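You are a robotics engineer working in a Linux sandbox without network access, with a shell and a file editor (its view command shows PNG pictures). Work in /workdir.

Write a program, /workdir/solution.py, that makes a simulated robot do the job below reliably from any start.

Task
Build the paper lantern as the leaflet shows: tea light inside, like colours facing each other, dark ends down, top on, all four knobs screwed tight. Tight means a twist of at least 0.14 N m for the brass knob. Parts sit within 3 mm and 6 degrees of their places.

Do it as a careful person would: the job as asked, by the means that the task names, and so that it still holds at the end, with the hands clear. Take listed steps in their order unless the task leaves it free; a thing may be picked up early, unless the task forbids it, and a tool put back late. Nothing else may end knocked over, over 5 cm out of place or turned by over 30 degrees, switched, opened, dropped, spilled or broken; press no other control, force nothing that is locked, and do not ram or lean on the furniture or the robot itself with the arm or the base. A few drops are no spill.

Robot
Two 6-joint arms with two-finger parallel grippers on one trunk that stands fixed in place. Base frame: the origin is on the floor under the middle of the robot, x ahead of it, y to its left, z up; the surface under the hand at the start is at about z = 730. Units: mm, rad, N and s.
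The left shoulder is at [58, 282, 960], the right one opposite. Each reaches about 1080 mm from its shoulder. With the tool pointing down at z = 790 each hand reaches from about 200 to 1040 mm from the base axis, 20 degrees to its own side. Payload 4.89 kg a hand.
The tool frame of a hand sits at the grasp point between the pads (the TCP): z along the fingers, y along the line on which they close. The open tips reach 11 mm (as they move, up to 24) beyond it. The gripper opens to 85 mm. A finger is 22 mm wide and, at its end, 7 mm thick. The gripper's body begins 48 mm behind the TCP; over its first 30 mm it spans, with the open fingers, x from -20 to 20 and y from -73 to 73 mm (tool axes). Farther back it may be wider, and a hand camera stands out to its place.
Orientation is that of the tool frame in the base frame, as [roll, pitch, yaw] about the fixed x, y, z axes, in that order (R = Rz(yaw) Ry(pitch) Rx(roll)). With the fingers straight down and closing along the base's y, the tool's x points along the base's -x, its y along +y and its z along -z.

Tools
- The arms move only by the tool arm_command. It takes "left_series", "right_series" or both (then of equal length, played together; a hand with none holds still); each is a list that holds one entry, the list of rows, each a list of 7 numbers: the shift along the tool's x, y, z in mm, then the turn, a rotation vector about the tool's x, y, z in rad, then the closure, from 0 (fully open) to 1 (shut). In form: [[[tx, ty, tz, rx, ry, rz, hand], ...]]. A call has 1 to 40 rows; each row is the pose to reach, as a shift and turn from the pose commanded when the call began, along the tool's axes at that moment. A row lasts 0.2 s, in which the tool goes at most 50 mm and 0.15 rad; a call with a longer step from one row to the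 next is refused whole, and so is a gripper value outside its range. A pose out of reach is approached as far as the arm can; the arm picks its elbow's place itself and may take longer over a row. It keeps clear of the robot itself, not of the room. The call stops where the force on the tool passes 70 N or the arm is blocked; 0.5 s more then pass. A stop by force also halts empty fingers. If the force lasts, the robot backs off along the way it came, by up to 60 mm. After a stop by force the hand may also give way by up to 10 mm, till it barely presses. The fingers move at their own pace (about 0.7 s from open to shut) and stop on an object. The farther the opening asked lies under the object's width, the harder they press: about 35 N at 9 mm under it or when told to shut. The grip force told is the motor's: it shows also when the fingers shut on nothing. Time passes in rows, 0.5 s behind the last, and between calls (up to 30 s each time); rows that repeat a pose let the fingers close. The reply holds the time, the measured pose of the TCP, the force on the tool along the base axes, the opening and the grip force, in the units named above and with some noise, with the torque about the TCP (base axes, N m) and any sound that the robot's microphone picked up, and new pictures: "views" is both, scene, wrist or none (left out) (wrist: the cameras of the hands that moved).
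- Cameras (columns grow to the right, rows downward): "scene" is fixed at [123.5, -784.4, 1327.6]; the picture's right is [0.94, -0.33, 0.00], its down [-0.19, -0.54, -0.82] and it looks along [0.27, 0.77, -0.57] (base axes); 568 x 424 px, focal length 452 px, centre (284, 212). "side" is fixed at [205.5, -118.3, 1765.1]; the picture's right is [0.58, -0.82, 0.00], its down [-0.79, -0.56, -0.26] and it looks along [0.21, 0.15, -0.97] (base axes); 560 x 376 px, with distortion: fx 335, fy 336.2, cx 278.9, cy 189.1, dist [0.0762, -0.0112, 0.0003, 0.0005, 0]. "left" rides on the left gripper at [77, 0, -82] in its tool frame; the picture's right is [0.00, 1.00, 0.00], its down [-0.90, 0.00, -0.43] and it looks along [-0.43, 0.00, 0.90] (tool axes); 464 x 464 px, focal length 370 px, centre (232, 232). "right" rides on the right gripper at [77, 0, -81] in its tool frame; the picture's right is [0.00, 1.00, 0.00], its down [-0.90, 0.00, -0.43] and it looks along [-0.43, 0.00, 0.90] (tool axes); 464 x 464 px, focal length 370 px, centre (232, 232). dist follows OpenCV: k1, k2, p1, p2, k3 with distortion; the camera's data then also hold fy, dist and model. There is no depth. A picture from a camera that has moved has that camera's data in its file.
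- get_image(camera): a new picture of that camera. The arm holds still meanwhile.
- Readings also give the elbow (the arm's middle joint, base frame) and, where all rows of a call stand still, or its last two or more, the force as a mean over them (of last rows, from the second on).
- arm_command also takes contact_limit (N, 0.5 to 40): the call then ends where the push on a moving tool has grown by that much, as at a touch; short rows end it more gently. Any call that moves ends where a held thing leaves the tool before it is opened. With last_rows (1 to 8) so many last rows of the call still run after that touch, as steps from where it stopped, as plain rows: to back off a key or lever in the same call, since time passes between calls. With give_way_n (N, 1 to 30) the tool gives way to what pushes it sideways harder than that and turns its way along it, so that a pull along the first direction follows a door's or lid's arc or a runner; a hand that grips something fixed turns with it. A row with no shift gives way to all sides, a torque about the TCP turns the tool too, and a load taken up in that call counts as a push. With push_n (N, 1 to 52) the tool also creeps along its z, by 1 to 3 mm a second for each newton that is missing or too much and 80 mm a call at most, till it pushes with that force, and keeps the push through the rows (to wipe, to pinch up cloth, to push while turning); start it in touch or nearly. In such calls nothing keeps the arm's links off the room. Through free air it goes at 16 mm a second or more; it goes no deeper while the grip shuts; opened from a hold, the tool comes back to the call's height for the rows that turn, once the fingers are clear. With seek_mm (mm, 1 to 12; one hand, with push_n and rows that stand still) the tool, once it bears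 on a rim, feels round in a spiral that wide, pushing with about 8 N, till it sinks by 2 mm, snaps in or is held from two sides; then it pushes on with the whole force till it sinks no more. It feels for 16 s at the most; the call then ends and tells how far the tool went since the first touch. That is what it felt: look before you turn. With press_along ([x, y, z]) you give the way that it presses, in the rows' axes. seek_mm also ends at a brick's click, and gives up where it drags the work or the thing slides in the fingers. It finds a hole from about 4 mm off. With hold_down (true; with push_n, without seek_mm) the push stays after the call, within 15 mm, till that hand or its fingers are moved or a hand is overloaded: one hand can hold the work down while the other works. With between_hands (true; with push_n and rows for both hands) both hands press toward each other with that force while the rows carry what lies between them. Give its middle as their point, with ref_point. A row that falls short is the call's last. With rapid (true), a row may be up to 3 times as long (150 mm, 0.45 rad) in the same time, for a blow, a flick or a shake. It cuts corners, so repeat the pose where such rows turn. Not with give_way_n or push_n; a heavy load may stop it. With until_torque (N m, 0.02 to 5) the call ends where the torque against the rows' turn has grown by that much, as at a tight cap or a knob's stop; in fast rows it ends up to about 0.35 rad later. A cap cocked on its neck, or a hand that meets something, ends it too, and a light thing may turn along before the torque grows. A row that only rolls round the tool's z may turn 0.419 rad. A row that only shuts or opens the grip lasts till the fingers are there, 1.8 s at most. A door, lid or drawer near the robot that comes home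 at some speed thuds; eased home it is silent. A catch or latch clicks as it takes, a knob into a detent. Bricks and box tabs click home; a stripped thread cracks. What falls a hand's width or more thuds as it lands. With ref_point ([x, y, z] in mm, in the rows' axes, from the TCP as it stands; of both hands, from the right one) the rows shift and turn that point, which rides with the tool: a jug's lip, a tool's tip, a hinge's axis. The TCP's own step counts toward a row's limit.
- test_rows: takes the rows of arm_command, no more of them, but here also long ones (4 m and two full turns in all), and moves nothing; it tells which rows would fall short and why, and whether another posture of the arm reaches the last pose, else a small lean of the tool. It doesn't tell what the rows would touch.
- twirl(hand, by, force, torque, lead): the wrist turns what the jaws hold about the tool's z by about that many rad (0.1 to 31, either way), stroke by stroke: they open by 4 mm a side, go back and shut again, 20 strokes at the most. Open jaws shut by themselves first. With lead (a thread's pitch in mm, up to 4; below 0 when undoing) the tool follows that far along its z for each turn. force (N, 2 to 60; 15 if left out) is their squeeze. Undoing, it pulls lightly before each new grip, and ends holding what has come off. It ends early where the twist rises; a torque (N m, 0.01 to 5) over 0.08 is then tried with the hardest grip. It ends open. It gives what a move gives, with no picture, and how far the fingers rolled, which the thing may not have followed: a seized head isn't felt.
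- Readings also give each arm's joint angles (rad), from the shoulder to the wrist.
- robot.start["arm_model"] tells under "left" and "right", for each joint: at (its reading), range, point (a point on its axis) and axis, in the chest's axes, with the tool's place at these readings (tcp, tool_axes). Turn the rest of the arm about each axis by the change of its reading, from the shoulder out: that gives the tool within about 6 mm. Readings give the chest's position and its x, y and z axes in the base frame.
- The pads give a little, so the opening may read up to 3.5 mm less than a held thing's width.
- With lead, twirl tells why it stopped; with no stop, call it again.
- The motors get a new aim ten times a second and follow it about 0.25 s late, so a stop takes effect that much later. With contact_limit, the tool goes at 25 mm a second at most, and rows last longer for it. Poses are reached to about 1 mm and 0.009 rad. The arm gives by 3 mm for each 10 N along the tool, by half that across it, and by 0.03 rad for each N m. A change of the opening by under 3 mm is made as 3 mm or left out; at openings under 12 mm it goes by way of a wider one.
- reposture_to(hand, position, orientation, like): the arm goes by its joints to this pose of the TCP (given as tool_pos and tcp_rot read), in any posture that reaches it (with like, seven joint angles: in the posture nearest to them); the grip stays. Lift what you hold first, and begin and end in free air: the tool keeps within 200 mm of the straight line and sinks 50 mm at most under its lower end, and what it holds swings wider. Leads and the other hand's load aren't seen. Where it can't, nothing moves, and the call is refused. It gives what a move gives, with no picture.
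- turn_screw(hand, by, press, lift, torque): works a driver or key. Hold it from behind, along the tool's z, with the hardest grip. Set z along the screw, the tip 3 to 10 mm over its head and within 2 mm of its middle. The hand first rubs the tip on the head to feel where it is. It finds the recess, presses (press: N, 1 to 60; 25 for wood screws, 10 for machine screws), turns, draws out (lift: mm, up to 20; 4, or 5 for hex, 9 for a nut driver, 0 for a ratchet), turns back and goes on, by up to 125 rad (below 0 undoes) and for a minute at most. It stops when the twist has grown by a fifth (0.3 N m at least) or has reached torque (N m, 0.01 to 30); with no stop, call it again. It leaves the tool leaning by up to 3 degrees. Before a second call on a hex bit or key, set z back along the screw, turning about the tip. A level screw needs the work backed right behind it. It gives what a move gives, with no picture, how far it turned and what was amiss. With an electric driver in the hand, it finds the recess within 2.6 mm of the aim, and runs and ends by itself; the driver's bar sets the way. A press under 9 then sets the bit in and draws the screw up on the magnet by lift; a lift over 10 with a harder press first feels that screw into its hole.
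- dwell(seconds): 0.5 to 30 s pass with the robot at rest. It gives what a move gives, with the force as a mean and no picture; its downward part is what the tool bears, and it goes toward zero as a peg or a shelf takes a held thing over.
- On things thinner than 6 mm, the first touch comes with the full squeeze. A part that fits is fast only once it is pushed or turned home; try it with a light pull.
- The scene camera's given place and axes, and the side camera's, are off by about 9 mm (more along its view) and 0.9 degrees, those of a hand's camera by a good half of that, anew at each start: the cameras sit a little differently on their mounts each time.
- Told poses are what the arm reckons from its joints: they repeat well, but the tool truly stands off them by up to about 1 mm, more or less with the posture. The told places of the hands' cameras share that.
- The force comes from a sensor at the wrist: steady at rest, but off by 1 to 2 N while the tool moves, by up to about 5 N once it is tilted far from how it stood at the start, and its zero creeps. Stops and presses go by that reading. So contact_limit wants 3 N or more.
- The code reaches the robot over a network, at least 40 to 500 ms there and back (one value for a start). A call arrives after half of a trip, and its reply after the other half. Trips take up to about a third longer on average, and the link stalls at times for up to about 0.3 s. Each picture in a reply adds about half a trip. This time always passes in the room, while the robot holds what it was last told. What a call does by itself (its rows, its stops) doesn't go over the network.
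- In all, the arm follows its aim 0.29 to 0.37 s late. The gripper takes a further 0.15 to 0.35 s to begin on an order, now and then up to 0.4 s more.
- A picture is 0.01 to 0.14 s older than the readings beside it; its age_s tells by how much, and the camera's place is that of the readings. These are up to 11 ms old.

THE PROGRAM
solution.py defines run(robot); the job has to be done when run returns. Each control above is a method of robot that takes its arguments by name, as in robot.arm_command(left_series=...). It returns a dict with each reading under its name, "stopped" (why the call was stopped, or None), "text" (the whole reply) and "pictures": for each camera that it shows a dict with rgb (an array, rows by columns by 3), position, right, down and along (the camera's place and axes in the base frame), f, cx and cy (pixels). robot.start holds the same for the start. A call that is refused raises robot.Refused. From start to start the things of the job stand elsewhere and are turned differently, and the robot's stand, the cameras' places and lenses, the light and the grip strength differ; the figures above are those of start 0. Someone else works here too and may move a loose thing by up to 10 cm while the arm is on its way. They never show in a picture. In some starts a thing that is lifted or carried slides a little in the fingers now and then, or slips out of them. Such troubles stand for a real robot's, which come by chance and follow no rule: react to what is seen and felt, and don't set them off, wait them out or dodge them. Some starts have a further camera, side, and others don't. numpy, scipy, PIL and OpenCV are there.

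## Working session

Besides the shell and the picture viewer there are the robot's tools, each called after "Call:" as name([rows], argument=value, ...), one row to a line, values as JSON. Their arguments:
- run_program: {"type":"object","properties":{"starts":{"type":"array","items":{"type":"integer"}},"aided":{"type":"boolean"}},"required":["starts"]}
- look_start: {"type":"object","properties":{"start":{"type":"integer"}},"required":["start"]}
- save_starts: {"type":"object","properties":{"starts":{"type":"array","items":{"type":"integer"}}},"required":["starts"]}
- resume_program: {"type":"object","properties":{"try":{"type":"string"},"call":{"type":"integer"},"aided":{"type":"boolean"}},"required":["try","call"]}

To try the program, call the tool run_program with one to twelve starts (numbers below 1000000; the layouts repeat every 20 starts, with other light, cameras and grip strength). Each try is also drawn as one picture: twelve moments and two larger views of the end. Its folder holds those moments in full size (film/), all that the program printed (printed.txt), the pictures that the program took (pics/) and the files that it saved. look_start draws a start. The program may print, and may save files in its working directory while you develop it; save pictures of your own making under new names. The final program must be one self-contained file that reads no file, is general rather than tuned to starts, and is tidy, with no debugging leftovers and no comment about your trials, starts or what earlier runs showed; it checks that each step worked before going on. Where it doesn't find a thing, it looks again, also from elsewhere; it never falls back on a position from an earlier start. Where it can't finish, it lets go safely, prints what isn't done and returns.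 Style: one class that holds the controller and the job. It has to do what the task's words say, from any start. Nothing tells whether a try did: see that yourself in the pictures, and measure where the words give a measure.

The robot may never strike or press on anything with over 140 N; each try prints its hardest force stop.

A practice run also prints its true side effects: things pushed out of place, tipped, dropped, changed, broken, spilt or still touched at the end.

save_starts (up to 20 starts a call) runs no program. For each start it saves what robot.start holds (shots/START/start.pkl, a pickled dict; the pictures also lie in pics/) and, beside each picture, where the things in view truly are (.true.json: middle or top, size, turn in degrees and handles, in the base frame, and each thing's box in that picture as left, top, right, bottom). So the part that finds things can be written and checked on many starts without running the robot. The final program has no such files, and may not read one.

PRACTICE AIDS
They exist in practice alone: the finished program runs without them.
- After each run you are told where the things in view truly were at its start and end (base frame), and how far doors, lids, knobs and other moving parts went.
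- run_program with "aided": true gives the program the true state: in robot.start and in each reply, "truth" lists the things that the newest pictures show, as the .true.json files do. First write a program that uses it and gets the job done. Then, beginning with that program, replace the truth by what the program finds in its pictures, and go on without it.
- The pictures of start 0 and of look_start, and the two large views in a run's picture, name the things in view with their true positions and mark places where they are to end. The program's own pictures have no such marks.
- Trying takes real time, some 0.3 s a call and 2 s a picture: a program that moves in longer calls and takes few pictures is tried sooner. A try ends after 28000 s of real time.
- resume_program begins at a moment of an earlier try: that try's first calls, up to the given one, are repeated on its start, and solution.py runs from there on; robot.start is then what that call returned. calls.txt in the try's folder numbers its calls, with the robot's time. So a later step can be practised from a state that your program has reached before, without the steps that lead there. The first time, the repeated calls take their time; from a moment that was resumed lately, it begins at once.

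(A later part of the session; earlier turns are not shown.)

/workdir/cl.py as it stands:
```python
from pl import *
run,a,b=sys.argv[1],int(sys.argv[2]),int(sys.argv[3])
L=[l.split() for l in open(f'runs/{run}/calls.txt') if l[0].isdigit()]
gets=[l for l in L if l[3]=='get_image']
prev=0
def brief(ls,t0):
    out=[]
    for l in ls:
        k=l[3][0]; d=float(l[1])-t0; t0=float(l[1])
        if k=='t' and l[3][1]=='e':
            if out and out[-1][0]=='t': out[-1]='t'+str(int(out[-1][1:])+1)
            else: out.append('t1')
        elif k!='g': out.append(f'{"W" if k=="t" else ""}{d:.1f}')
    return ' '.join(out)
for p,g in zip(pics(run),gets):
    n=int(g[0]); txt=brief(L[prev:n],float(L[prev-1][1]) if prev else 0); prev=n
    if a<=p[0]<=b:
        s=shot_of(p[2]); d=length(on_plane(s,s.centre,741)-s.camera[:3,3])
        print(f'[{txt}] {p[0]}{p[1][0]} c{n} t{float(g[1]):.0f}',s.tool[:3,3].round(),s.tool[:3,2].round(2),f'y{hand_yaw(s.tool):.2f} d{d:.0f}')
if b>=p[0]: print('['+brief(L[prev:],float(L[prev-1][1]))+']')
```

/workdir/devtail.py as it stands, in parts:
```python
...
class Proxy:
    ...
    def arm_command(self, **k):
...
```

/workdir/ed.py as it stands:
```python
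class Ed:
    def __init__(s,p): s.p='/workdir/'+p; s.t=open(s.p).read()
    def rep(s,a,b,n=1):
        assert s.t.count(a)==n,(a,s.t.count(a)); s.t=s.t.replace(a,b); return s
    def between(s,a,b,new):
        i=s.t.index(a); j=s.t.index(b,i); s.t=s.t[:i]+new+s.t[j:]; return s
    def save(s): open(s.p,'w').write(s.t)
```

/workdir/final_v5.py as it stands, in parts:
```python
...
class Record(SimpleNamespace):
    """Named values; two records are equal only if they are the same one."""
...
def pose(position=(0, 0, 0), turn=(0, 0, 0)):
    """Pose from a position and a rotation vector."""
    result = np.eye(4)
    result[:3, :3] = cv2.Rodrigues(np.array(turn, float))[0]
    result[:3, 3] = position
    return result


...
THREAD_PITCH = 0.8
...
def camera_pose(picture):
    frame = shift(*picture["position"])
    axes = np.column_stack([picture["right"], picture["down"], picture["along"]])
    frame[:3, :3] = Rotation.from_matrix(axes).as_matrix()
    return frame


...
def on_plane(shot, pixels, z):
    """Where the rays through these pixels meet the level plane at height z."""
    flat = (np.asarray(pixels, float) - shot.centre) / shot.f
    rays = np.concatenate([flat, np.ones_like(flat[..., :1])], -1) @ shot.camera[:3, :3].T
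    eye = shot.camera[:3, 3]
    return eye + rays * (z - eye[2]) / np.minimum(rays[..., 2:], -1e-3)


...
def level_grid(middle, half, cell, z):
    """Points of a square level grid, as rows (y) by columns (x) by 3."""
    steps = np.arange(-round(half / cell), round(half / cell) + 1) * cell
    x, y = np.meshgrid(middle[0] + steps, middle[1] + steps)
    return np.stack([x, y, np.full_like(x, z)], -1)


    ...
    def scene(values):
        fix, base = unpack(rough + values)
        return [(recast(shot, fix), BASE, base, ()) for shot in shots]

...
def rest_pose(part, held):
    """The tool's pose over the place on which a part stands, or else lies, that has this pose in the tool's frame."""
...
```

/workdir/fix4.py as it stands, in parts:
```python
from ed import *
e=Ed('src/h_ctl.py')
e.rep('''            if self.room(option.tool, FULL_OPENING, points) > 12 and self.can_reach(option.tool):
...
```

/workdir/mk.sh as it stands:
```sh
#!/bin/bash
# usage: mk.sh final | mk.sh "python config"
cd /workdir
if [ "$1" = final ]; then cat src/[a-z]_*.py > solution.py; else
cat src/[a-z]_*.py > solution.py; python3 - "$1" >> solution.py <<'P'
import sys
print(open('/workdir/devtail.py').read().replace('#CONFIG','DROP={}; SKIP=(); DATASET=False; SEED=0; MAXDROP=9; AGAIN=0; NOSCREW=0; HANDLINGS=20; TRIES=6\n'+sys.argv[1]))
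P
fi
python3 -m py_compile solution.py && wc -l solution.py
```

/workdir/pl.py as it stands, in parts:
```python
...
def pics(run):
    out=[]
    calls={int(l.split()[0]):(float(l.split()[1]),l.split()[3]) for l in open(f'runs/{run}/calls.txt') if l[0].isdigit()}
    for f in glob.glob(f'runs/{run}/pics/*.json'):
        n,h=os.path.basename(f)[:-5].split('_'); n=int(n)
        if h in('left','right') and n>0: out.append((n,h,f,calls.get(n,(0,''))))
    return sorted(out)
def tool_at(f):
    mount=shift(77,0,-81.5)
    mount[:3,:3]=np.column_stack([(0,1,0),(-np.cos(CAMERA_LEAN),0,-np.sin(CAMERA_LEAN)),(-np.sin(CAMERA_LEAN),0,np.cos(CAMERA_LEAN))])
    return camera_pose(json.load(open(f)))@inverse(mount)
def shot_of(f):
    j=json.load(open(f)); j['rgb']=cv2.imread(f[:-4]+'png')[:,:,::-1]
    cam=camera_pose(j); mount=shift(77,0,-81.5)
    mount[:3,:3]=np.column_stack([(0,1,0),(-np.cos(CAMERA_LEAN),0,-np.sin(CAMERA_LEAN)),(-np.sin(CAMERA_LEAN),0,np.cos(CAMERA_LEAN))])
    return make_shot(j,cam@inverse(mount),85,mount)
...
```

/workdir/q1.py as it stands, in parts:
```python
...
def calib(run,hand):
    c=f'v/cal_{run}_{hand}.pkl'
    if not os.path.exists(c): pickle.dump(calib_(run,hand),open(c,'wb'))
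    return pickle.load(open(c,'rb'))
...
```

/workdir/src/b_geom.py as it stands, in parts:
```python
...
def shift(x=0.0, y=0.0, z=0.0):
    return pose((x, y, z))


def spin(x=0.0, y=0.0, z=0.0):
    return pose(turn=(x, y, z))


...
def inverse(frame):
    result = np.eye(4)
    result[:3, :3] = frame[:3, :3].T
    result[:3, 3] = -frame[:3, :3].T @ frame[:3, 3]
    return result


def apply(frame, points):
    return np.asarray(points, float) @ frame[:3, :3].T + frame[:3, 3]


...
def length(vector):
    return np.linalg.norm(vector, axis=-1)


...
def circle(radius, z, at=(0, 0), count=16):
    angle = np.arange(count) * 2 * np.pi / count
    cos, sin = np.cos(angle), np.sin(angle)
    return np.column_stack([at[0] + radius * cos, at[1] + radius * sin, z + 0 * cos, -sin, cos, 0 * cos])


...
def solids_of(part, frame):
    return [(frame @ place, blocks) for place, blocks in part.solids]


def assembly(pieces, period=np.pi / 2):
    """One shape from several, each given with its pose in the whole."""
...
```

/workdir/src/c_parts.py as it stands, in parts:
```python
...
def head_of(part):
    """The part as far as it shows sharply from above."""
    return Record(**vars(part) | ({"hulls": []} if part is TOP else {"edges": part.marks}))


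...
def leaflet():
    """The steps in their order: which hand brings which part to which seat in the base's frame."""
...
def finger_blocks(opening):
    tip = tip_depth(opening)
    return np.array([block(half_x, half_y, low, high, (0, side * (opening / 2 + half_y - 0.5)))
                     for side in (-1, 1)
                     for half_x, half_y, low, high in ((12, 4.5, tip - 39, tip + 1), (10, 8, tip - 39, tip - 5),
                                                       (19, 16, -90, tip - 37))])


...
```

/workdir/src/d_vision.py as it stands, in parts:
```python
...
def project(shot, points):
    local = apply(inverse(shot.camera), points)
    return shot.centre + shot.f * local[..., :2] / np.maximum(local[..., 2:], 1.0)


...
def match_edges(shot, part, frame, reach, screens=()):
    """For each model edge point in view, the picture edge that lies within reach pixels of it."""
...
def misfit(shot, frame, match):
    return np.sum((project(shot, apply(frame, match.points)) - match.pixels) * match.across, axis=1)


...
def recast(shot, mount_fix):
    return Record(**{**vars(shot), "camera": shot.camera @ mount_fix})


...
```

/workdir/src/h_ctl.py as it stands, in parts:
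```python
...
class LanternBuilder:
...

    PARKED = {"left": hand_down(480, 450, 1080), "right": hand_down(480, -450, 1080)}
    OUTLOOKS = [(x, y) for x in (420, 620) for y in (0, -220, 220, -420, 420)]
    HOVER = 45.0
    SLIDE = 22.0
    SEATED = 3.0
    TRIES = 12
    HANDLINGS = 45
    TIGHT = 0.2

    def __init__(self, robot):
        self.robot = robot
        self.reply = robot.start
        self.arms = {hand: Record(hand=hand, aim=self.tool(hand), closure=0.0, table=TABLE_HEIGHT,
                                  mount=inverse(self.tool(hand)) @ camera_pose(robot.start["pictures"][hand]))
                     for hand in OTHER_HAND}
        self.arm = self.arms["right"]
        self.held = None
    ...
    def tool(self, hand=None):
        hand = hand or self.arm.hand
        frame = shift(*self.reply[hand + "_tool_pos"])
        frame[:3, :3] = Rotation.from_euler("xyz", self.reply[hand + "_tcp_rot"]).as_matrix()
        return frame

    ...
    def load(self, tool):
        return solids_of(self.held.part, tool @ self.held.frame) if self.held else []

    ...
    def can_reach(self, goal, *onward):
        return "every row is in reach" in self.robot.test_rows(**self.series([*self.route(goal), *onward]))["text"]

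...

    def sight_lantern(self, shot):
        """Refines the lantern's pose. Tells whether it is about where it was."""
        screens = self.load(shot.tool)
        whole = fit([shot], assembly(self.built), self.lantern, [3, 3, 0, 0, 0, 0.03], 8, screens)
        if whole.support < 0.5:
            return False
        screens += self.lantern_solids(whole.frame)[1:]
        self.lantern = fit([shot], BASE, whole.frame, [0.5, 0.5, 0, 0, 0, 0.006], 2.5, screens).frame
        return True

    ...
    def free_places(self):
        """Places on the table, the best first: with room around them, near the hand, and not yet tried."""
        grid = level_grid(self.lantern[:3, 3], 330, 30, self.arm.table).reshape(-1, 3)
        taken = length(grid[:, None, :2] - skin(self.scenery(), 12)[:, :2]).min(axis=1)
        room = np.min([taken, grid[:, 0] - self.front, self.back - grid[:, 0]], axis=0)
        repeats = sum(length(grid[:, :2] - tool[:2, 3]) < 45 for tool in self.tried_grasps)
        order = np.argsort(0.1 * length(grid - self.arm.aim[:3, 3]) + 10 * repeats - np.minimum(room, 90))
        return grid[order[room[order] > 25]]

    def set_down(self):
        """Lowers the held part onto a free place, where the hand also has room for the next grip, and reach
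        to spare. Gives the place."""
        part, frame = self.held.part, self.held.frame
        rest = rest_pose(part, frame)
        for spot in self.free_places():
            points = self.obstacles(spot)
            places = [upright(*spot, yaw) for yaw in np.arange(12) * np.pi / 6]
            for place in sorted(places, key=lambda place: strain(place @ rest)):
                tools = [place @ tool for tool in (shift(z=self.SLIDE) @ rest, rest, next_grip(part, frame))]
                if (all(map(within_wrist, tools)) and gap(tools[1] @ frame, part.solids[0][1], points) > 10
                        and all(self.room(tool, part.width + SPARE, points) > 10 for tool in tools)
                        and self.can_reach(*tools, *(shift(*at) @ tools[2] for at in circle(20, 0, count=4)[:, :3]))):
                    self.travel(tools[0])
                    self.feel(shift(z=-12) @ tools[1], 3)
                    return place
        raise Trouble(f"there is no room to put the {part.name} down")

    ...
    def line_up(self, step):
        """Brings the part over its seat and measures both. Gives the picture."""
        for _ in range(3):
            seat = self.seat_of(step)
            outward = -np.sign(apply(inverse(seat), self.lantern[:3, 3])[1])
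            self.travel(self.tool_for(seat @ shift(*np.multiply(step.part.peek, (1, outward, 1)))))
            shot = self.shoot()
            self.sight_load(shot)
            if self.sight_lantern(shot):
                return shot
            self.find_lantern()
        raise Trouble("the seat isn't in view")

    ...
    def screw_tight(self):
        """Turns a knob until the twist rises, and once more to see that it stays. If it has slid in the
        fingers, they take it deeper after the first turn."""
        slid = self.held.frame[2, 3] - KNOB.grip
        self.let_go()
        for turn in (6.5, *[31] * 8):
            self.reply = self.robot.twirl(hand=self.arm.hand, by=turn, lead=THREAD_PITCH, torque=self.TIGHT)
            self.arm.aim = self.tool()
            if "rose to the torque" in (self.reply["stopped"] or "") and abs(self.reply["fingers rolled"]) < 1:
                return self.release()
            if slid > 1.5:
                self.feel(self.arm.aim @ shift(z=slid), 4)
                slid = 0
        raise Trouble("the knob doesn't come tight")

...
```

Call:
resume_program(try="053_start156", call=391, aided=true)

```text
start 156: the program ran to its end; ended at 1125 s after 4 calls; force stops 0; side effects: none; picture: runs/054_start156/film.png
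truly, at the start (base frame, mm): lantern base middle [362.0, 138.0, 802.0], turned -95.0 degrees; battery tea light middle [387.0, -130.0, 756.0], turned -90.0 degrees; grooved post middle [452.0, -55.0, 793.0], turned -90.0 degrees; grooved post middle [452.0, -105.0, 793.0], turned -90.0 degrees; grooved post middle [452.0, -155.0, 793.0], turned -90.0 degrees; grooved post middle [452.0, -205.0, 793.0], turned -90.0 degrees; orange paper panel middle [327.0, 328.0, 790.0], turned -73.0 degrees; pink paper panel middle [371.0, 341.0, 790.0], turned -73.0 degrees; orange paper panel middle [414.0, 354.0, 790.0], turned -73.0 degrees; pink paper panel middle [457.0, 367.0, 790.0], turned -73.0 degrees; lantern top middle [550.0, 150.0, 753.0], turned -90.0 degrees; brass knob middle [325.0, -55.0, 749.0], turned -90.0 degrees; brass knob middle [530.0, -176.0, 741.0], turned -74.0 degrees; brass knob middle [543.0, -116.0, 741.0], turned -145.0 degrees; brass knob middle [379.0, -301.0, 741.0], turned 58.0 degrees; lantern leaflet middle [753.0, 95.0, 863.0], turned -93.0 degrees
truly, at the end (base frame, mm): lantern base middle [362.0, 138.0, 802.0], turned -95.0 degrees; battery tea light middle [362.0, 138.0, 765.0], turned -95.0 degrees; grooved post middle [418.0, 183.0, 802.0], turned -5.0 degrees; grooved post middle [407.0, 84.0, 802.0], turned -4.0 degrees; grooved post middle [318.0, 192.0, 802.0], turned -5.0 degrees; grooved post middle [309.0, 93.0, 802.0], turned -95.0 degrees; orange paper panel middle [412.0, 133.0, 804.0], turned -96.0 degrees; pink paper panel middle [369.0, 188.0, 804.0], turned -5.0 degrees; orange paper panel middle [314.0, 143.0, 804.0], turned -95.0 degrees; pink paper panel middle [358.0, 88.0, 804.0], turned -6.0 degrees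; lantern top middle [363.0, 138.0, 880.0], turned -96.0 degrees; brass knob middle [417.0, 183.0, 876.0], turned -122.0 degrees; brass knob middle [530.0, -176.0, 741.0], turned -74.0 degrees; brass knob middle [408.0, 83.0, 876.0], turned 177.0 degrees; brass knob middle [379.0, -301.0, 741.0], turned 58.0 degrees; post holder middle [390.0, -130.0, 749.0], turned -90.0 degrees
start None | rolled 17.279 z [408.6, 83.6, 895.2] F [0.1, 0.3, 0.2] T [-0.06, -0.01, 0.02] w 31.3
0 the twist at the wrist rose to the torque asked for | rolled 14.102 z [408.9, 83.3, 893.5] F [0.2, 0.3, 0.3] T [-0.05, 0.02, 0.02] w 31.3
    t: 1038.4 ; fingers rolled: 14.102 ; strokes: 7 ; stopped: the twist at the wrist rose to the torque asked for
1 None | rolled 6.423 z [408.6, 83.0, 893.5] F [0.2, 0.4, 0.2] T [-0.05, 0.0, 0.03] w 30.9
    t: 1109.9 ; fingers rolled: 6.423 ; strokes: 10
2 the twist at the wrist rose to the torque asked for | rolled 0.611 z [408.6, 82.9, 893.3] F [0.3, 0.5, 0.0] T [-0.08, 0.04, 0.02] w 32.0
```

```bash
cd /workdir && cat > solution.py <<'E'
import numpy as np
def run(robot):
    def show(r, tag):
        print(tag, (r.get("stopped") or "-")[:50], '| rolled', r.get("fingers rolled"), r.get("strokes"), 'z', r["right_tool_pos"][2], 'Tz', r["right_torque"][2], 'g', r["right_grasp_force"])
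    r = robot.twirl(hand="right", by=31, lead=0.8, torque=0.2); show(r, 'first')
    for t in (0.16, 0.16, 0.16, 0.16, 0.18, 0.18, 0.18, 0.2, 0.2, 0.2):
        r = robot.twirl(hand="right", by=1.5, lead=0.8, torque=t); show(r, t)
    def rows(turn, n, hand): return [[[0, 0, 0, 0, 0, turn * (k + 1) / n, hand] for k in range(n)]]
    r = robot.arm_command(right_series=rows(0, 6, 1.0)); show(r, 'shut')
    out = []
    for k in range(14):
        r = robot.arm_command(right_series=rows(0.03, 2, 1.0)); out.append(r["right_torque"][2])
    print(out)
    robot.get_image(camera="right")
E
```

```text
(no output)
```

Call:
resume_program(try="053_start156", call=391, aided=true)

```text
start 156: the program ran to its end; ended at 1227 s after 27 calls; force stops 0; side effects: lantern knob2 is still touched; picture: runs/055_start156/film.png
truly, at the start (base frame, mm): lantern base middle [362.0, 138.0, 802.0], turned -95.0 degrees; battery tea light middle [387.0, -130.0, 756.0], turned -90.0 degrees; grooved post middle [452.0, -55.0, 793.0], turned -90.0 degrees; grooved post middle [452.0, -105.0, 793.0], turned -90.0 degrees; grooved post middle [452.0, -155.0, 793.0], turned -90.0 degrees; grooved post middle [452.0, -205.0, 793.0], turned -90.0 degrees; orange paper panel middle [327.0, 328.0, 790.0], turned -73.0 degrees; pink paper panel middle [371.0, 341.0, 790.0], turned -73.0 degrees; orange paper panel middle [414.0, 354.0, 790.0], turned -73.0 degrees; pink paper panel middle [457.0, 367.0, 790.0], turned -73.0 degrees; lantern top middle [550.0, 150.0, 753.0], turned -90.0 degrees; brass knob middle [325.0, -55.0, 749.0], turned -90.0 degrees; brass knob middle [530.0, -176.0, 741.0], turned -74.0 degrees; brass knob middle [543.0, -116.0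, 741.0], turned -145.0 degrees; brass knob middle [379.0, -301.0, 741.0], turned 58.0 degrees; lantern leaflet middle [753.0, 95.0, 863.0], turned -93.0 degrees
truly, at the end (base frame, mm): lantern base middle [363.0, 137.0, 802.0], turned -96.0 degrees; battery tea light middle [362.0, 137.0, 765.0], turned -96.0 degrees; grooved post middle [418.0, 183.0, 802.0], turned -6.0 degrees; grooved post middle [407.0, 83.0, 802.0], turned -5.0 degrees; grooved post middle [318.0, 192.0, 802.0], turned -5.0 degrees; grooved post middle [308.0, 93.0, 802.0], turned -96.0 degrees; orange paper panel middle [412.0, 132.0, 804.0], turned -96.0 degrees; pink paper panel middle [369.0, 188.0, 804.0], turned -6.0 degrees; orange paper panel middle [314.0, 143.0, 804.0], turned -96.0 degrees; pink paper panel middle [358.0, 88.0, 804.0], turned -6.0 degrees; lantern top middle [363.0, 138.0, 880.0], turned -96.0 degrees; brass knob middle [417.0, 182.0, 876.0], turned -122.0 degrees; brass knob middle [530.0, -176.0, 741.0], turned -74.0 degrees; brass knob middle [407.0, 83.0, 876.0], turned 175.0 degrees; brass knob middle [379.0, -301.0, 741.0], turned 58.0 degrees; post holder middle [390.0, -130.0, 749.0], turned -90.0 degrees
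first the twist at the wrist rose to the torque asked fo | rolled 14.102 7 z 893.5 Tz 0.02 g 0.0
0.16 the twist at the wrist rose to the torque asked fo | rolled 0.017 2 z 893.6 Tz 0.02 g 0.0
0.16 the twist at the wrist rose to the torque asked fo | rolled 0.017 2 z 893.6 Tz 0.02 g 0.1
0.16 the twist at the wrist rose to the torque asked fo | rolled 0.017 2 z 893.5 Tz 0.02 g 0.1
0.16 the twist at the wrist rose to the torque asked fo | rolled 0.733 2 z 893.4 Tz 0.02 g 0.0
0.18 the twist at the wrist rose to the torque asked fo | rolled 1.257 2 z 893.3 Tz 0.02 g 0.0
0.18 the twist at the wrist rose to the torque asked fo | rolled 0.017 2 z 893.2 Tz 0.04 g 0.1
0.18 the twist at the wrist rose to the torque asked fo | rolled 0.541 3 z 893.1 Tz 0.03 g 0.1
0.2 the twist at the wrist rose to the torque asked fo | rolled 0.017 2 z 893.1 Tz 0.03 g 0.0
0.2 the twist at the wrist rose to the torque asked fo | rolled 1.012 4 z 892.6 Tz 0.04 g 0.0
0.2 the twist at the wrist rose to the torque asked fo | rolled 0.733 4 z 892.4 Tz 0.03 g 0.1
shut - | rolled None None z 892.4 Tz 0.06 g 24.4
[0.22, 0.25, 0.21, 0.17, 0.19, 0.2, 0.17, 0.14, 0.15, 0.13, 0.11, 0.11, 0.09, 0.06]
```

```bash
cd /workdir && cp keep_solution.py solution.py && cmp solution.py final_v5.py; python cl.py 053_start152 225 520 | cut -c1-200 | sed 's/  */ /g' | head -60
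```

```text
[3.9 t1 3.1] 226l c190 t355 [601. 250. 989.] [-0.43 0. -0.9 ] y-0.00 d355
[t1 4.8] 229l c193 t361 [566. 250. 876.] [-0. 0. -1.] y1.30 d240
[1.0 2.9 0.9 2.0 2.3 6.3] 237l c200 t377 [605. -21. 990.] [-0. -0. -1.] y-1.73 d366
[1.7 2.0 6.4 3.4 4.1 5.8 1.7 2.1 t1 1.9] 249l c211 t406 [578. -18. 932.] [ 0. -0. -1.] y-1.73 d302
[t1 3.5] 252l c214 t410 [579. -18. 932.] [ 0. -0. -1.] y-0.43 d302
[t1 2.8] 256l c217 t414 [643. 238. 989.] [-0.43 0. -0.9 ] y-0.00 d355
[t1 4.9] 259l c220 t420 [608. 238. 877.] [-0. -0. -1.] y1.30 d240
[1.0 2.9 0.9 2.1 2.4 4.3] 266l c227 t434 [541. 67. 990.] [ 0. -0.01 -1. ] y-0.16 d366
[1.5 6.3 3.3 4.1 5.7 1.7 2.1 t1 1.9] 278l c237 t461 [538. 40. 932.] [-0. 0.01 -1. ] y-0.16 d302
[t1 3.5] 281l c240 t465 [537. 41. 932.] [-0. 0. -1.] y1.14 d302
[t1 3.5] 284l c243 t469 [512. 273. 990.] [-0.43 0. -0.9 ] y-0.00 d356
[t1 5.0] 287l c246 t476 [478. 273. 877.] [ 0. -0. -1.] y1.30 d241
[1.0 2.9 0.9 1.9 2.4 1.5 1.3 t1 3.5] 298l c256 t492 [ 392. 272. 1010.] [-0. -0. -1.] y-0.00 d388
[t1 4.7] 301l c259 t497 [ 522. 347. 1011.] [-0. 0. -1.] y-2.10 d389
[t7 3.9] 310l c268 t502 [356. 375. 973.] [ 0.23 -0.19 -0.96] y-0.70 d390
[t1 3.6] 313l c271 t506 [356. 170. 973.] [ 0.23 0.19 -0.95] y0.70 d391
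[t1 6.5] 317l c274 t525 [477. 276. 886.] [ 0.01 -0.01 -1. ] y-1.83 d252
[1.0 2.9 0.9 1.8 2.3 t1 3.6 t1 3.1] 327l c284 t541 [ 355. 153. 1010.] [-0. -0. -1.] y-0.00 d388
[t1 4.7] 331l c287 t546 [ 485. 227. 1010.] [-0. -0. -1.] y-2.10 d388
[t7 3.9] 340l c296 t551 [319. 256. 973.] [ 0.22 -0.19 -0.96] y-0.70 d391
[t1 4.0] 343l c299 t555 [319. 49. 973.] [ 0.22 0.19 -0.96] y0.70 d390
[t2 3.9 4.1 8.7 2.1 1.2 t1 2.9] 354l c309 t593 [ 326. 10. 1010.] [-0. 0. -1.] y-0.00 d389
[t1 4.7] 357l c312 t598 [ 456. 85. 1010.] [-0. -0. -1.] y-2.10 d389
[t7 6.0] 366l c321 t605 [290. -92. 973.] [ 0.23 0.19 -0.96] y0.70 d390
[t1 3.9] 370l c324 t609 [290. 113. 973.] [ 0.23 -0.19 -0.95] y-0.70 d391
[t1 4.1 3.5 2.1 2.3 1.7 0.9 1.7 8.8 3.5 1.9 2.3 t1 5.2 5.7 1.7 3.4 1.9 2.3 t1 5.1 4.5 1.7 2.9 1.9] 398l c350 t694 [440. 140. 823.] [ 0. 0. -1.] y0.00 d181
[2.4 4.8] 401l c353 t702 [452. 3. 989.] [ 0.01 0. -1. ] y-1.74 d365
[t1 4.3] 404l c356 t706 [ 563. -11. 1086.] [-0.43 0.01 -0.9 ] y-0.01 d452
[7.1] 406l c358 t714 [462. -1. 995.] [ 0. -0. -1.] y-1.71 d372
[1.7 6.3 3.4 4.1 5.8 1.7 2.2 t1 2.0] 417l c368 t741 [489. -6. 932.] [ 0. -0. -1.] y-1.72 d302
[t1 3.6] 420l c371 t745 [490. -5. 932.] [ 0. -0. -1.] y-0.41 d302
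[t1 3.1] 423l c374 t748 [556. 261. 990.] [-0.43 0. -0.9 ] y-0.01 d355
[t1 4.9] 426l c377 t755 [522. 262. 877.] [ 0.01 0. -1. ] y1.31 d241
[1.0 2.9 0.9 1.9 2.4 4.3] 434l c384 t768 [528. -88. 990.] [ 0. -0. -1.] y-0.14 d366
[1.7 6.6 3.3 4.1 5.9 1.7 2.1 t1 1.9] 444l c394 t796 [533. -60. 931.] [ 0. -0. -1.] y-0.14 d301
[t1 3.5] 447l c397 t800 [533. -58. 932.] [ 0. 0. -1.] y1.16 d302
[t1 3.5] 450l c400 t804 [748. 60. 947.] [-0.43 0. -0.9 ] y-0.00 d313
[t1 4.9] 454l c403 t810 [714. 61. 818.] [ 0. 0. -1.] y1.47 d176
[1.2 2.9 0.9 1.7 2.3 6.8] 461l c410 t826 [535. -41. 940.] [ 0. 0. -1.] y-1.71 d311
[1.9 6.7 3.2 1.7 2.1 t1 2.9] 469l c418 t845 [537. -21. 960.] [ 0. -0. -1.] y-1.71 d333
[t1 3.5] 473l c421 t849 [548. -15. 961.] [ 0. 0. -1.] y-0.42 d334
[4.5 t1 3.5] 477r c425 t857 [ 509. -156. 945.] [-0.43 0. -0.9 ] y-0.00 d311
[t1 3.3] 480r c428 t861 [ 484. -163. 800.] [-0. 0. -1.] y-0.70 d156
[t1 5.5] 483r c431 t866 [ 477. -142. 800.] [-0. 0. -1.] y1.40 d156
[t1 3.5] 486r c434 t870 [ 472. -157. 801.] [ 0.23 0.19 -0.95] y0.70 d157
[t1 3.5] 489r c437 t875 [ 475. -155. 809.] [-0. 0. -1.] y-0.00 d165
[1.1 3.0 0.9 1.9 2.3 3.4] 496r c444 t888 [621. 29. 934.] [ 0. -0. -1.] y-0.15 d305
[1.6 1.9 7.0 W28.6 W64.3 W67.2 W12.0 1.7 2.1 t1 2.3] 511r c456 t1077 [606. 30. 942.] [ 0. -0. -1.] y-0.15 d314
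[t1 3.5] 514r c459 t1080 [600. 41. 943.] [ 0. 0. -1.] y1.15 d314
[t1 3.6] 517r c462 t1085 [ 426. -235. 946.] [-0.43 0. -0.9 ] y0.00 d312
[t1 2.9] 520r c465 t1088 [ 404. -236. 793.] [-0. -0. -1.] y-0.00 d148
```

```bash
cd /workdir && python cl.py 053_start152 521 900 | cut -c1-200 | sed 's/  */ /g' | grep -n "" | awk -F'd' '{print}' | grep -v "d14[0-9]$" | head -50
```

```text
3:[t1 2.7] 535r c480 t1102 [ 392. -236. 800.] [-0. -0. -1.] y0.00 d156
4:[1.2 3.0 0.9 1.9 2.3 3.7] 543r c487 t1116 [607. -71. 935.] [ 0. 0. -1.] y-0.16 d305
5:[t1 2.3] 546r c490 t1118 [ 574. -10. 1085.] [-0.43 0. -0.9 ] y-0.00 d451
6:[6.0] 548r c492 t1124 [606. -72. 934.] [ 0. -0. -1.] y-0.16 d304
7:[t1 2.3] 551r c495 t1127 [ 575. -11. 1085.] [-0.43 -0. -0.9 ] y-0.00 d451
8:[7.5] 553r c497 t1135 [607. -72. 934.] [ 0. 0. -1.] y-0.16 d304
9:[t1 2.3] 556r c500 t1138 [ 574. -10. 1085.] [-0.43 0. -0.9 ] y-0.00 d451
10:[7.0] 558r c502 t1145 [607. -72. 933.] [-0. 0. -1.] y-0.16 d303
11:[t1 2.4] 561r c505 t1148 [ 574. -10. 1085.] [-0.43 0. -0.9 ] y-0.00 d451
12:[8.5] 563r c507 t1156 [607. -72. 932.] [-0. 0. -1.] y-0.16 d302
13:[1.7 6.4 W28.6 W64.0 W77.4 W12.3 1.7 2.2 t1 1.9] 577r c518 t1353 [591. -69. 942.] [-0. 0. -1.] y-0.16 d313
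14:[t1 3.5] 580r c521 t1357 [586. -58. 942.] [ 0. 0. -1.] y1.14 d313
15:[t1 3.5] 583r c524 t1361 [ 730. -243. 946.] [-0.43 -0. -0.9 ] y0.00 d311
19:[t1 2.8] 598r c539 t1378 [ 697. -242. 801.] [ 0. -0. -1.] y-0.01 d156
20:[1.1 2.9 0.9 1.9 2.3 3.8] 605r c546 t1391 [524. 42. 936.] [-0. 0. -1.] y-0.15 d306
21:[1.7 6.9 W28.9 W63.2 W76.5 W12.3 1.7 2.1 t1 4.4] 618r c557 t1589 [509. 44. 942.] [-0. 0. -1.] y-0.15 d313
22:[t1 3.5] 621r c560 t1592 [502. 56. 942.] [-0. -0. -1.] y1.15 d313
23:[t1 3.5] 624r c563 t1597 [ 426. -304. 945.] [-0.43 -0. -0.9 ] y0.00 d311
27:[t1 2.8] 642r c581 t1614 [ 392. -303. 801.] [ 0. -0. -1.] y-0.00 d157
28:[1.1 2.9 0.9 1.9 2.4 3.7] 649r c588 t1628 [508. -57. 935.] [-0. 0. -1.] y-0.15 d306
29:[1.7 1.7 6.5 W28.9 W63.1 W68.9 W12.5 1.7 2.2 t1 2.3] 663r c600 t1817 [494. -54. 942.] [-0. -0. -1.] y-0.15 d313
30:[t1 3.5] 666r c603 t1821 [488. -43. 942.] [ 0. -0. -1.] y1.15 d313
31:[t1 3.5] 669r c606 t1825 [ 455. -230. 988.] [ 0. -0. -1.] y0.00 d365
32:[t1 4.8] 672r c609 t1830 [ 585. -156. 989.] [ 0. -0. -1.] y-2.10 d365
33:[6.0 t1 2.9] 676l c613 t1840 [457. 255. 990.] [-0. -0.01 -1. ] y0.00 d367
34:[t1 4.8] 679l c616 t1845 [587. 330. 990.] [-0.01 -0. -1. ] y-2.10 d367
35:[7.2]
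```

```bash
cd /workdir && cat pl.py | head -40; cat > q11.py <<'E'
from q1 import *
steps=leaflet()
for run in sys.argv[1:]:
    mount,base=calib(run,'right')[:2]
    if run.endswith('152'): base=shift(10,-2)@base
    if run.endswith('139'): base=shift(11,4)@base
    out=[]
    for n,h,f,c in pics(run):
        t=tool_at(f)
        if h=='right' and n>360 and t[2,2]<-0.995 and 930<t[2,3]<940.5 and length((t-base)[:2,3])<110:
            s=recast(shot_of(f),mount); s.screens=[(s.tool,finger_blocks(21))]
            knob=s.tool@shift(0,0,KNOB.grip)@spin(y=np.pi)
            local=apply(inverse(base),knob[:3,3]-base[:3,0]*0)
            k=int(np.argmin([length(apply(base@st.seat,(0,0,0))[:2]-knob[:2,3]) for st in steps[10:]]))
            built=[(BASE,shift())]+[(st.part,st.seat) for st in steps[:10+k]]
            scr=solids_of(KNOB,knob)
            r=fit([s],assembly(built),base,[3,3,0,0,0,0.03],8,scr)
            built2=[(head_of(p) if p is TOP else p,q) for p,q in built]
            r2=fit([s],assembly(built2),base,[3,3,0,0,0,0.03],8,scr)
            bad=max(fit([s],assembly(built2),shift(*d)@base,[3,3,0,0,0,0.03],8,scr).support for d in ((10,0),(0,10),(-8,8),(25,0),(0,25),(60,0)))
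            out.append(f'{r.support:.2f}/{r2.support:.2f}/{bad:.2f}')
    print(run[-3:],' '.join(out[:6]),flush=True)
E
export OMP_NUM_THREADS=1; (python q11.py $(cd runs; ls -d 053_*) > v/o1.txt 2>&1 &  python q11.py $(cd runs; ls -d 052_*) > v/o2.txt 2>&1; wait); cat v/o1.txt v/o2.txt | cut -c1-150
```

```text
import sys,glob,json,os,re
from dev import *
def pics(run):
    out=[]
    calls={int(l.split()[0]):(float(l.split()[1]),l.split()[3]) for l in open(f'runs/{run}/calls.txt') if l[0].isdigit()}
    for f in glob.glob(f'runs/{run}/pics/*.json'):
        n,h=os.path.basename(f)[:-5].split('_'); n=int(n)
        if h in('left','right') and n>0: out.append((n,h,f,calls.get(n,(0,''))))
    return sorted(out)
def tool_at(f):
    mount=shift(77,0,-81.5)
    mount[:3,:3]=np.column_stack([(0,1,0),(-np.cos(CAMERA_LEAN),0,-np.sin(CAMERA_LEAN)),(-np.sin(CAMERA_LEAN),0,np.cos(CAMERA_LEAN))])
    return camera_pose(json.load(open(f)))@inverse(mount)
def shot_of(f):
    j=json.load(open(f)); j['rgb']=cv2.imread(f[:-4]+'png')[:,:,::-1]
    cam=camera_pose(j); mount=shift(77,0,-81.5)
    mount[:3,:3]=np.column_stack([(0,1,0),(-np.cos(CAMERA_LEAN),0,-np.sin(CAMERA_LEAN)),(-np.sin(CAMERA_LEAN),0,np.cos(CAMERA_LEAN))])
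    return make_shot(j,cam@inverse(mount),85,mount)
if __name__=='__main__':
    run,a,b=sys.argv[1],int(sys.argv[2]),int(sys.argv[3])
    for n,h,f,c in pics(run):
        if a<=n<=b:
            s=shot_of(f); print(n,h[0],c[0],s.tool[:3,3].round(),'z',s.tool[:3,2].round(2),f'yaw {hand_yaw(s.tool):.2f}','at',on_plane(s,s.centre,741).round()[:2],'d',round(length(on_plane(s,s.centre,741)-s.camera[:3,3])))
141 0.70/0.66/0.41 0.69/0.67/0.39 0.62/0.58/0.43 0.66/0.61/0.47 0.64/0.67/0.34 0.67/0.69/0.37
142 0.60/0.56/0.28 0.65/0.59/0.30 0.60/0.57/0.32 0.70/0.71/0.31 0.72/0.75/0.39
143 0.63/0.60/0.32 0.60/0.57/0.34 0.66/0.72/0.25 0.66/0.68/0.30
146 0.63/0.58/0.30 0.72/0.69/0.44 0.71/0.65/0.43 0.67/0.71/0.32 0.75/0.79/0.39
147 0.70/0.74/0.27 0.61/0.67/0.29 0.76/0.78/0.18 0.70/0.80/0.21
149 0.55/0.53/0.30 0.64/0.62/0.29 0.65/0.69/0.25 0.68/0.71/0.25 0.63/0.67/0.29
150 0.61/0.59/0.28 0.60/0.57/0.29 0.55/0.55/0.37 0.59/0.61/0.31 0.67/0.70/0.32
152 0.65/0.63/0.33 0.45/0.58/0.32 0.44/0.56/0.32 0.47/0.60/0.35 0.42/0.61/0.31 0.45/0.60/0.29
153 0.70/0.64/0.43 0.65/0.58/0.43 0.75/0.77/0.37 0.78/0.81/0.37
154 0.62/0.61/0.27 0.59/0.50/0.37 0.65/0.67/0.37 0.71/0.75/0.43
155 0.59/0.46/0.27 0.67/0.62/0.39 0.64/0.67/0.27 0.65/0.67/0.33
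156 0.61/0.58/0.37 0.68/0.60/0.38 0.63/0.58/0.37 0.67/0.71/0.33 0.65/0.68/0.41 0.69/0.74/0.33
124 0.59/0.61/0.27 0.68/0.67/0.35 0.55/0.57/0.28 0.54/0.50/0.29
132 0.65/0.64/0.30 0.69/0.67/0.31 0.71/0.76/0.26 0.74/0.79/0.35
133 0.62/0.50/0.34 0.64/0.59/0.40 0.72/0.74/0.35 0.70/0.72/0.41
134 0.63/0.57/0.39 0.68/0.67/0.41 0.65/0.67/0.37 0.62/0.65/0.36
136 0.59/0.54/0.28 0.55/0.50/0.27 0.70/0.75/0.39 0.67/0.69/0.37
137 0.64/0.61/0.35 0.62/0.58/0.36 0.74/0.77/0.30 0.74/0.78/0.40
138 0.71/0.73/0.30 0.83/0.83/0.47 0.76/0.82/0.40 0.74/0.77/0.48
139 0.69/0.68/0.24 0.79/0.75/0.33 0.74/0.80/0.41 0.81/0.86/0.45
140 0.73/0.67/0.23 0.71/0.73/0.26 0.79/0.83/0.26 0.65/0.69/0.26
144 0.72/0.66/0.30 0.63/0.56/0.35 0.70/0.74/0.41 0.71/0.74/0.35
145 0.59/0.55/0.26 0.58/0.56/0.42 0.71/0.75/0.54 0.68/0.70/0.44 0.70/0.72/0.47
151 0.69/0.69/0.41 0.59/0.60/0.48 0.59/0.61/0.30 0.66/0.69/0.43
```

```bash
cd /workdir && cat > q12.py <<'E'
from q1 import *
steps=leaflet(); run='053_start152'
mount,base=calib(run,'right')[:2]; base=shift(10,-2)@base
P={n:f for n,h,f,c in pics(run)}
tiles=[]
for n,k in ((496,0),(543,1)):
    s=recast(shot_of(P[n]),mount); s.screens=[(s.tool,finger_blocks(21))]
    knob=s.tool@shift(0,0,KNOB.grip)@spin(y=np.pi)
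    kk=int(np.argmin([length(apply(base@st.seat,(0,0,0))[:2]-knob[:2,3]) for st in steps[10:]]))
    built=assembly([(BASE,shift())]+[(st.part,st.seat) for st in steps[:10+kk]]); scr=solids_of(KNOB,knob)
    r=fit([s],built,base,[3,3,0,0,0,0.03],8,scr); print(kk,r.support,r.values,r.frame[:3,3])
    im=cv2.resize(np.uint8(s.rgb),None,fx=1.7,fy=1.7,interpolation=cv2.INTER_CUBIC)
    m=match_edges(s,built,r.frame,1.5,scr); e=misfit(s,r.frame,m)
    for p,w,x in zip(project(s,apply(r.frame,m.points)),m.weight,e):
        c=(0,255,0) if w>0.5 and abs(x)<0.9 else (255,0,0) if w>0.5 else (0,128,255)
        cv2.circle(im,tuple(np.int32(np.round(p*1.7+0.35))),1,c,-1)
    tiles.append(im)
from PIL import Image
Image.fromarray(np.hstack(tiles)).save('v/a.png')
E
python q12.py
```

```text
0 0.651071 [0.088 0.531 0.013] [539.406 -10.407 727.147]
1 0.4460493 [0.839 0.976 0.008] [540.219 -10.087 727.147]
```

View /workdir/v/a.png

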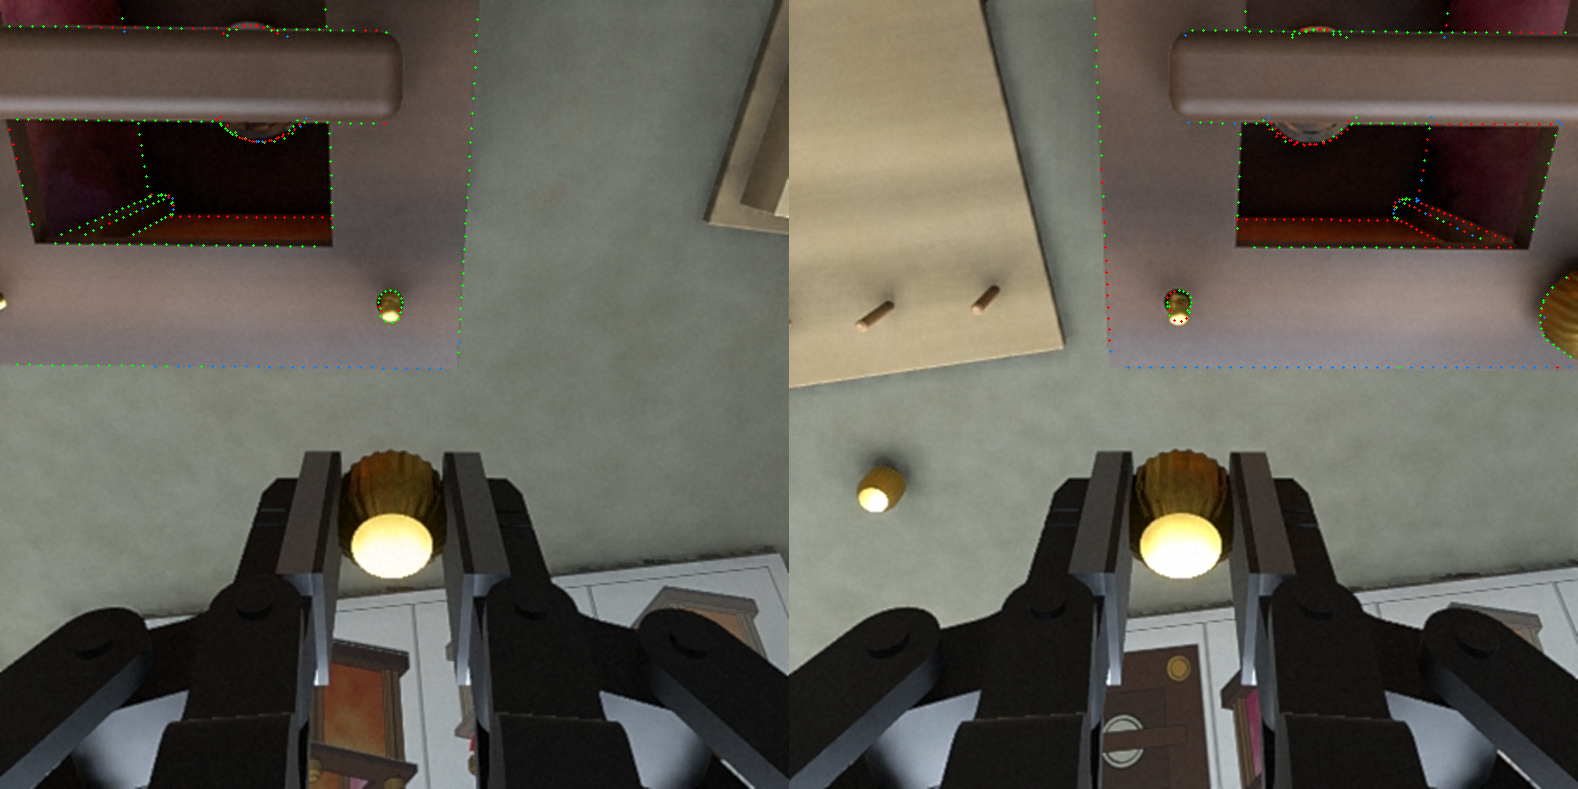

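```bash
cd /workdir && python - <<'E'
from dev import *
import json,glob
for n,px in ((3,[(523,121),(470,75),(430,45)]),):
    f=glob.glob(f'shots/{n}/pics/*scene.json')[0]; j=json.load(open(f))
    s=Record(camera=camera_pose(j),f=j['f'],centre=np.array([j['cx'],j['cy']]))
    print(n,[on_plane(s,p,730).round() for p in px])
from ed import Ed
e=Ed('src/h_ctl.py')
e.rep('''    def sight_lantern(self, shot):
        """Refines the lantern's pose. Tells whether it is about where it was."""''','''    def sight_lantern(self, shot, least=0.5):
        """Refines the lantern's pose. Tells whether at least this share of its edges are about where they were."""''')
e.rep('if whole.support < 0.5:','if whole.support < least:')
e.rep('''        """Brings the part over its seat and measures both. Gives the picture."""
        for _ in range(3):''','''        """Brings the part over its seat and measures both. Gives the picture. Once the lantern has been found
        again from high up, a fainter view of it will do."""
        for least in (0.5, 0.4, 0.3):''')
e.rep('''            if self.sight_lantern(shot):
                return shot''','''            if self.sight_lantern(shot, least):
                return shot''')
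e.rep('''        fingers, they take it deeper after the first turn."""''','''        fingers, they take it deeper after the first turn. Fingers that keep slipping are asked for less."""''')
e.rep('''        for turn in (6.5, *[31] * 8):
            self.reply = self.robot.twirl(hand=self.arm.hand, by=turn, lead=THREAD_PITCH, torque=self.TIGHT)
''','''        for turn, torque in [(6.5, self.TIGHT), *[(31, self.TIGHT)] * 3, *[(31, self.TIGHT_ENOUGH)] * 5]:
            self.reply = self.robot.twirl(hand=self.arm.hand, by=turn, lead=THREAD_PITCH, torque=torque)
''')
e.rep("    TIGHT = 0.2\n","    TIGHT, TIGHT_ENOUGH = 0.2, 0.165\n")
e.rep('''        """Places on the table, the best first: with room around them, near the hand, and not yet tried."""
        grid = level_grid(self.lantern[:3, 3], 330, 30, self.arm.table).reshape(-1, 3)
''','''        """Places on the table, the best first: with room around them, near the hand, and not yet tried.
        They go on past the holder, where the knobs are found, but not past the rack."""
        middle = self.lantern[:3, 3] - (0, 120 * (self.arm.hand == "right"), 0)
        grid = level_grid(middle, 330, 30, self.arm.table).reshape(-1, 3)
''')
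e.rep('''        rest = rest_pose(part, frame)
        for spot in self.free_places():''','''        rest = rest_pose(part, frame)
        spare = np.array([*(shift(*at) for at in circle(20, 0, count=4)[:, :3]), shift(z=200)])
        for spot in self.free_places():''')
e.rep('''self.can_reach(*tools, *(shift(*at) @ tools[2] for at in circle(20, 0, count=4)[:, :3]))):''','''self.can_reach(*tools, *spare @ tools[2])):''')
e.save()
E
./mk.sh final && python lint.py && diff final_v5.py solution.py; awk 'length>120' solution.py | wc -l
```

```text
3 [array([ 303., -818.,  730.]), array([ 496., -901.,  730.]), array([ 654., -952.,  730.])]
2102 solution.py
unused globals []
Record unused methods []
Trouble unused methods []
OutOfReach unused methods []
LanternBuilder unused methods ['__init__']
unused record fields []
stored never read []
drive UNDEFINED ['rest', 'step']
1197c1197
<     TIGHT = 0.2
---
>     TIGHT, TIGHT_ENOUGH = 0.2, 0.165
1418,1419c1418,1419
<     def sight_lantern(self, shot):
<         """Refines the lantern's pose. Tells whether it is about where it was."""
---
>     def sight_lantern(self, shot, least=0.5):
>         """Refines the lantern's pose. Tells whether at least this share of its edges are about where they were."""
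1422c1422
<         if whole.support < 0.5:
---
>         if whole.support < least:
1684,1685c1684,1687
<         """Places on the table, the best first: with room around them, near the hand, and not yet tried."""
<         grid = level_grid(self.lantern[:3, 3], 330, 30, self.arm.table).reshape(-1, 3)
---
>         """Places on the table, the best first: with room around them, near the hand, and not yet tried.
>         They go on past the holder, where the knobs are found, but not past the rack."""
>         middle = self.lantern[:3, 3] - (0, 120 * (self.arm.hand == "right"), 0)
>         grid = level_grid(middle, 330, 30, self.arm.table).reshape(-1, 3)
1696a1699
>         spare = np.array([*(shift(*at) for at in circle(20, 0, count=4)[:, :3]), shift(z=200)])
1704c1707
<                         and self.can_reach(*tools, *(shift(*at) @ tools[2] for at in circle(20, 0, count=4)[:, :3]))):
---
>                         and self.can_reach(*tools, *spare @ tools[2])):
1881,1882c1884,1886
<         """Brings the part over its seat and measures both. Gives the picture."""
<         for _ in range(3):
---
>         """Brings the part over its seat and measures both. Gives the picture. Once the lantern has been found
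>         again from high up, a fainter view of it will do."""
>         for least in (0.5, 0.4, 0.3):
1888c1892
<             if self.sight_lantern(shot):
---
>             if self.sight_lantern(shot, least):
1960c1964
<         fingers, they take it deeper after the first turn."""
---
>         fingers, they take it deeper after the first turn. Fingers that keep slipping are asked for less."""
1963,1964c1967,1968
<         for turn in (6.5, *[31] * 8):
<             self.reply = self.robot.twirl(hand=self.arm.hand, by=turn, lead=THREAD_PITCH, torque=self.TIGHT)
---
>         for turn, torque in [(6.5, self.TIGHT), *[(31, self.TIGHT)] * 3, *[(31, self.TIGHT_ENOUGH)] * 5]:
>             self.reply = self.robot.twirl(hand=self.arm.hand, by=turn, lead=THREAD_PITCH, torque=torque)
0
```

View /workdir/shots/3/pics/000_scene.png

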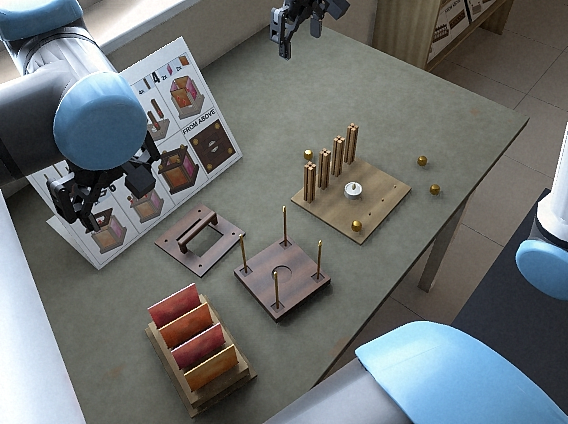

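```bash
cd /workdir && cp solution.py final_v6.py && rm -rf old11 && cp -r src old11
```

```text
(no output)
```

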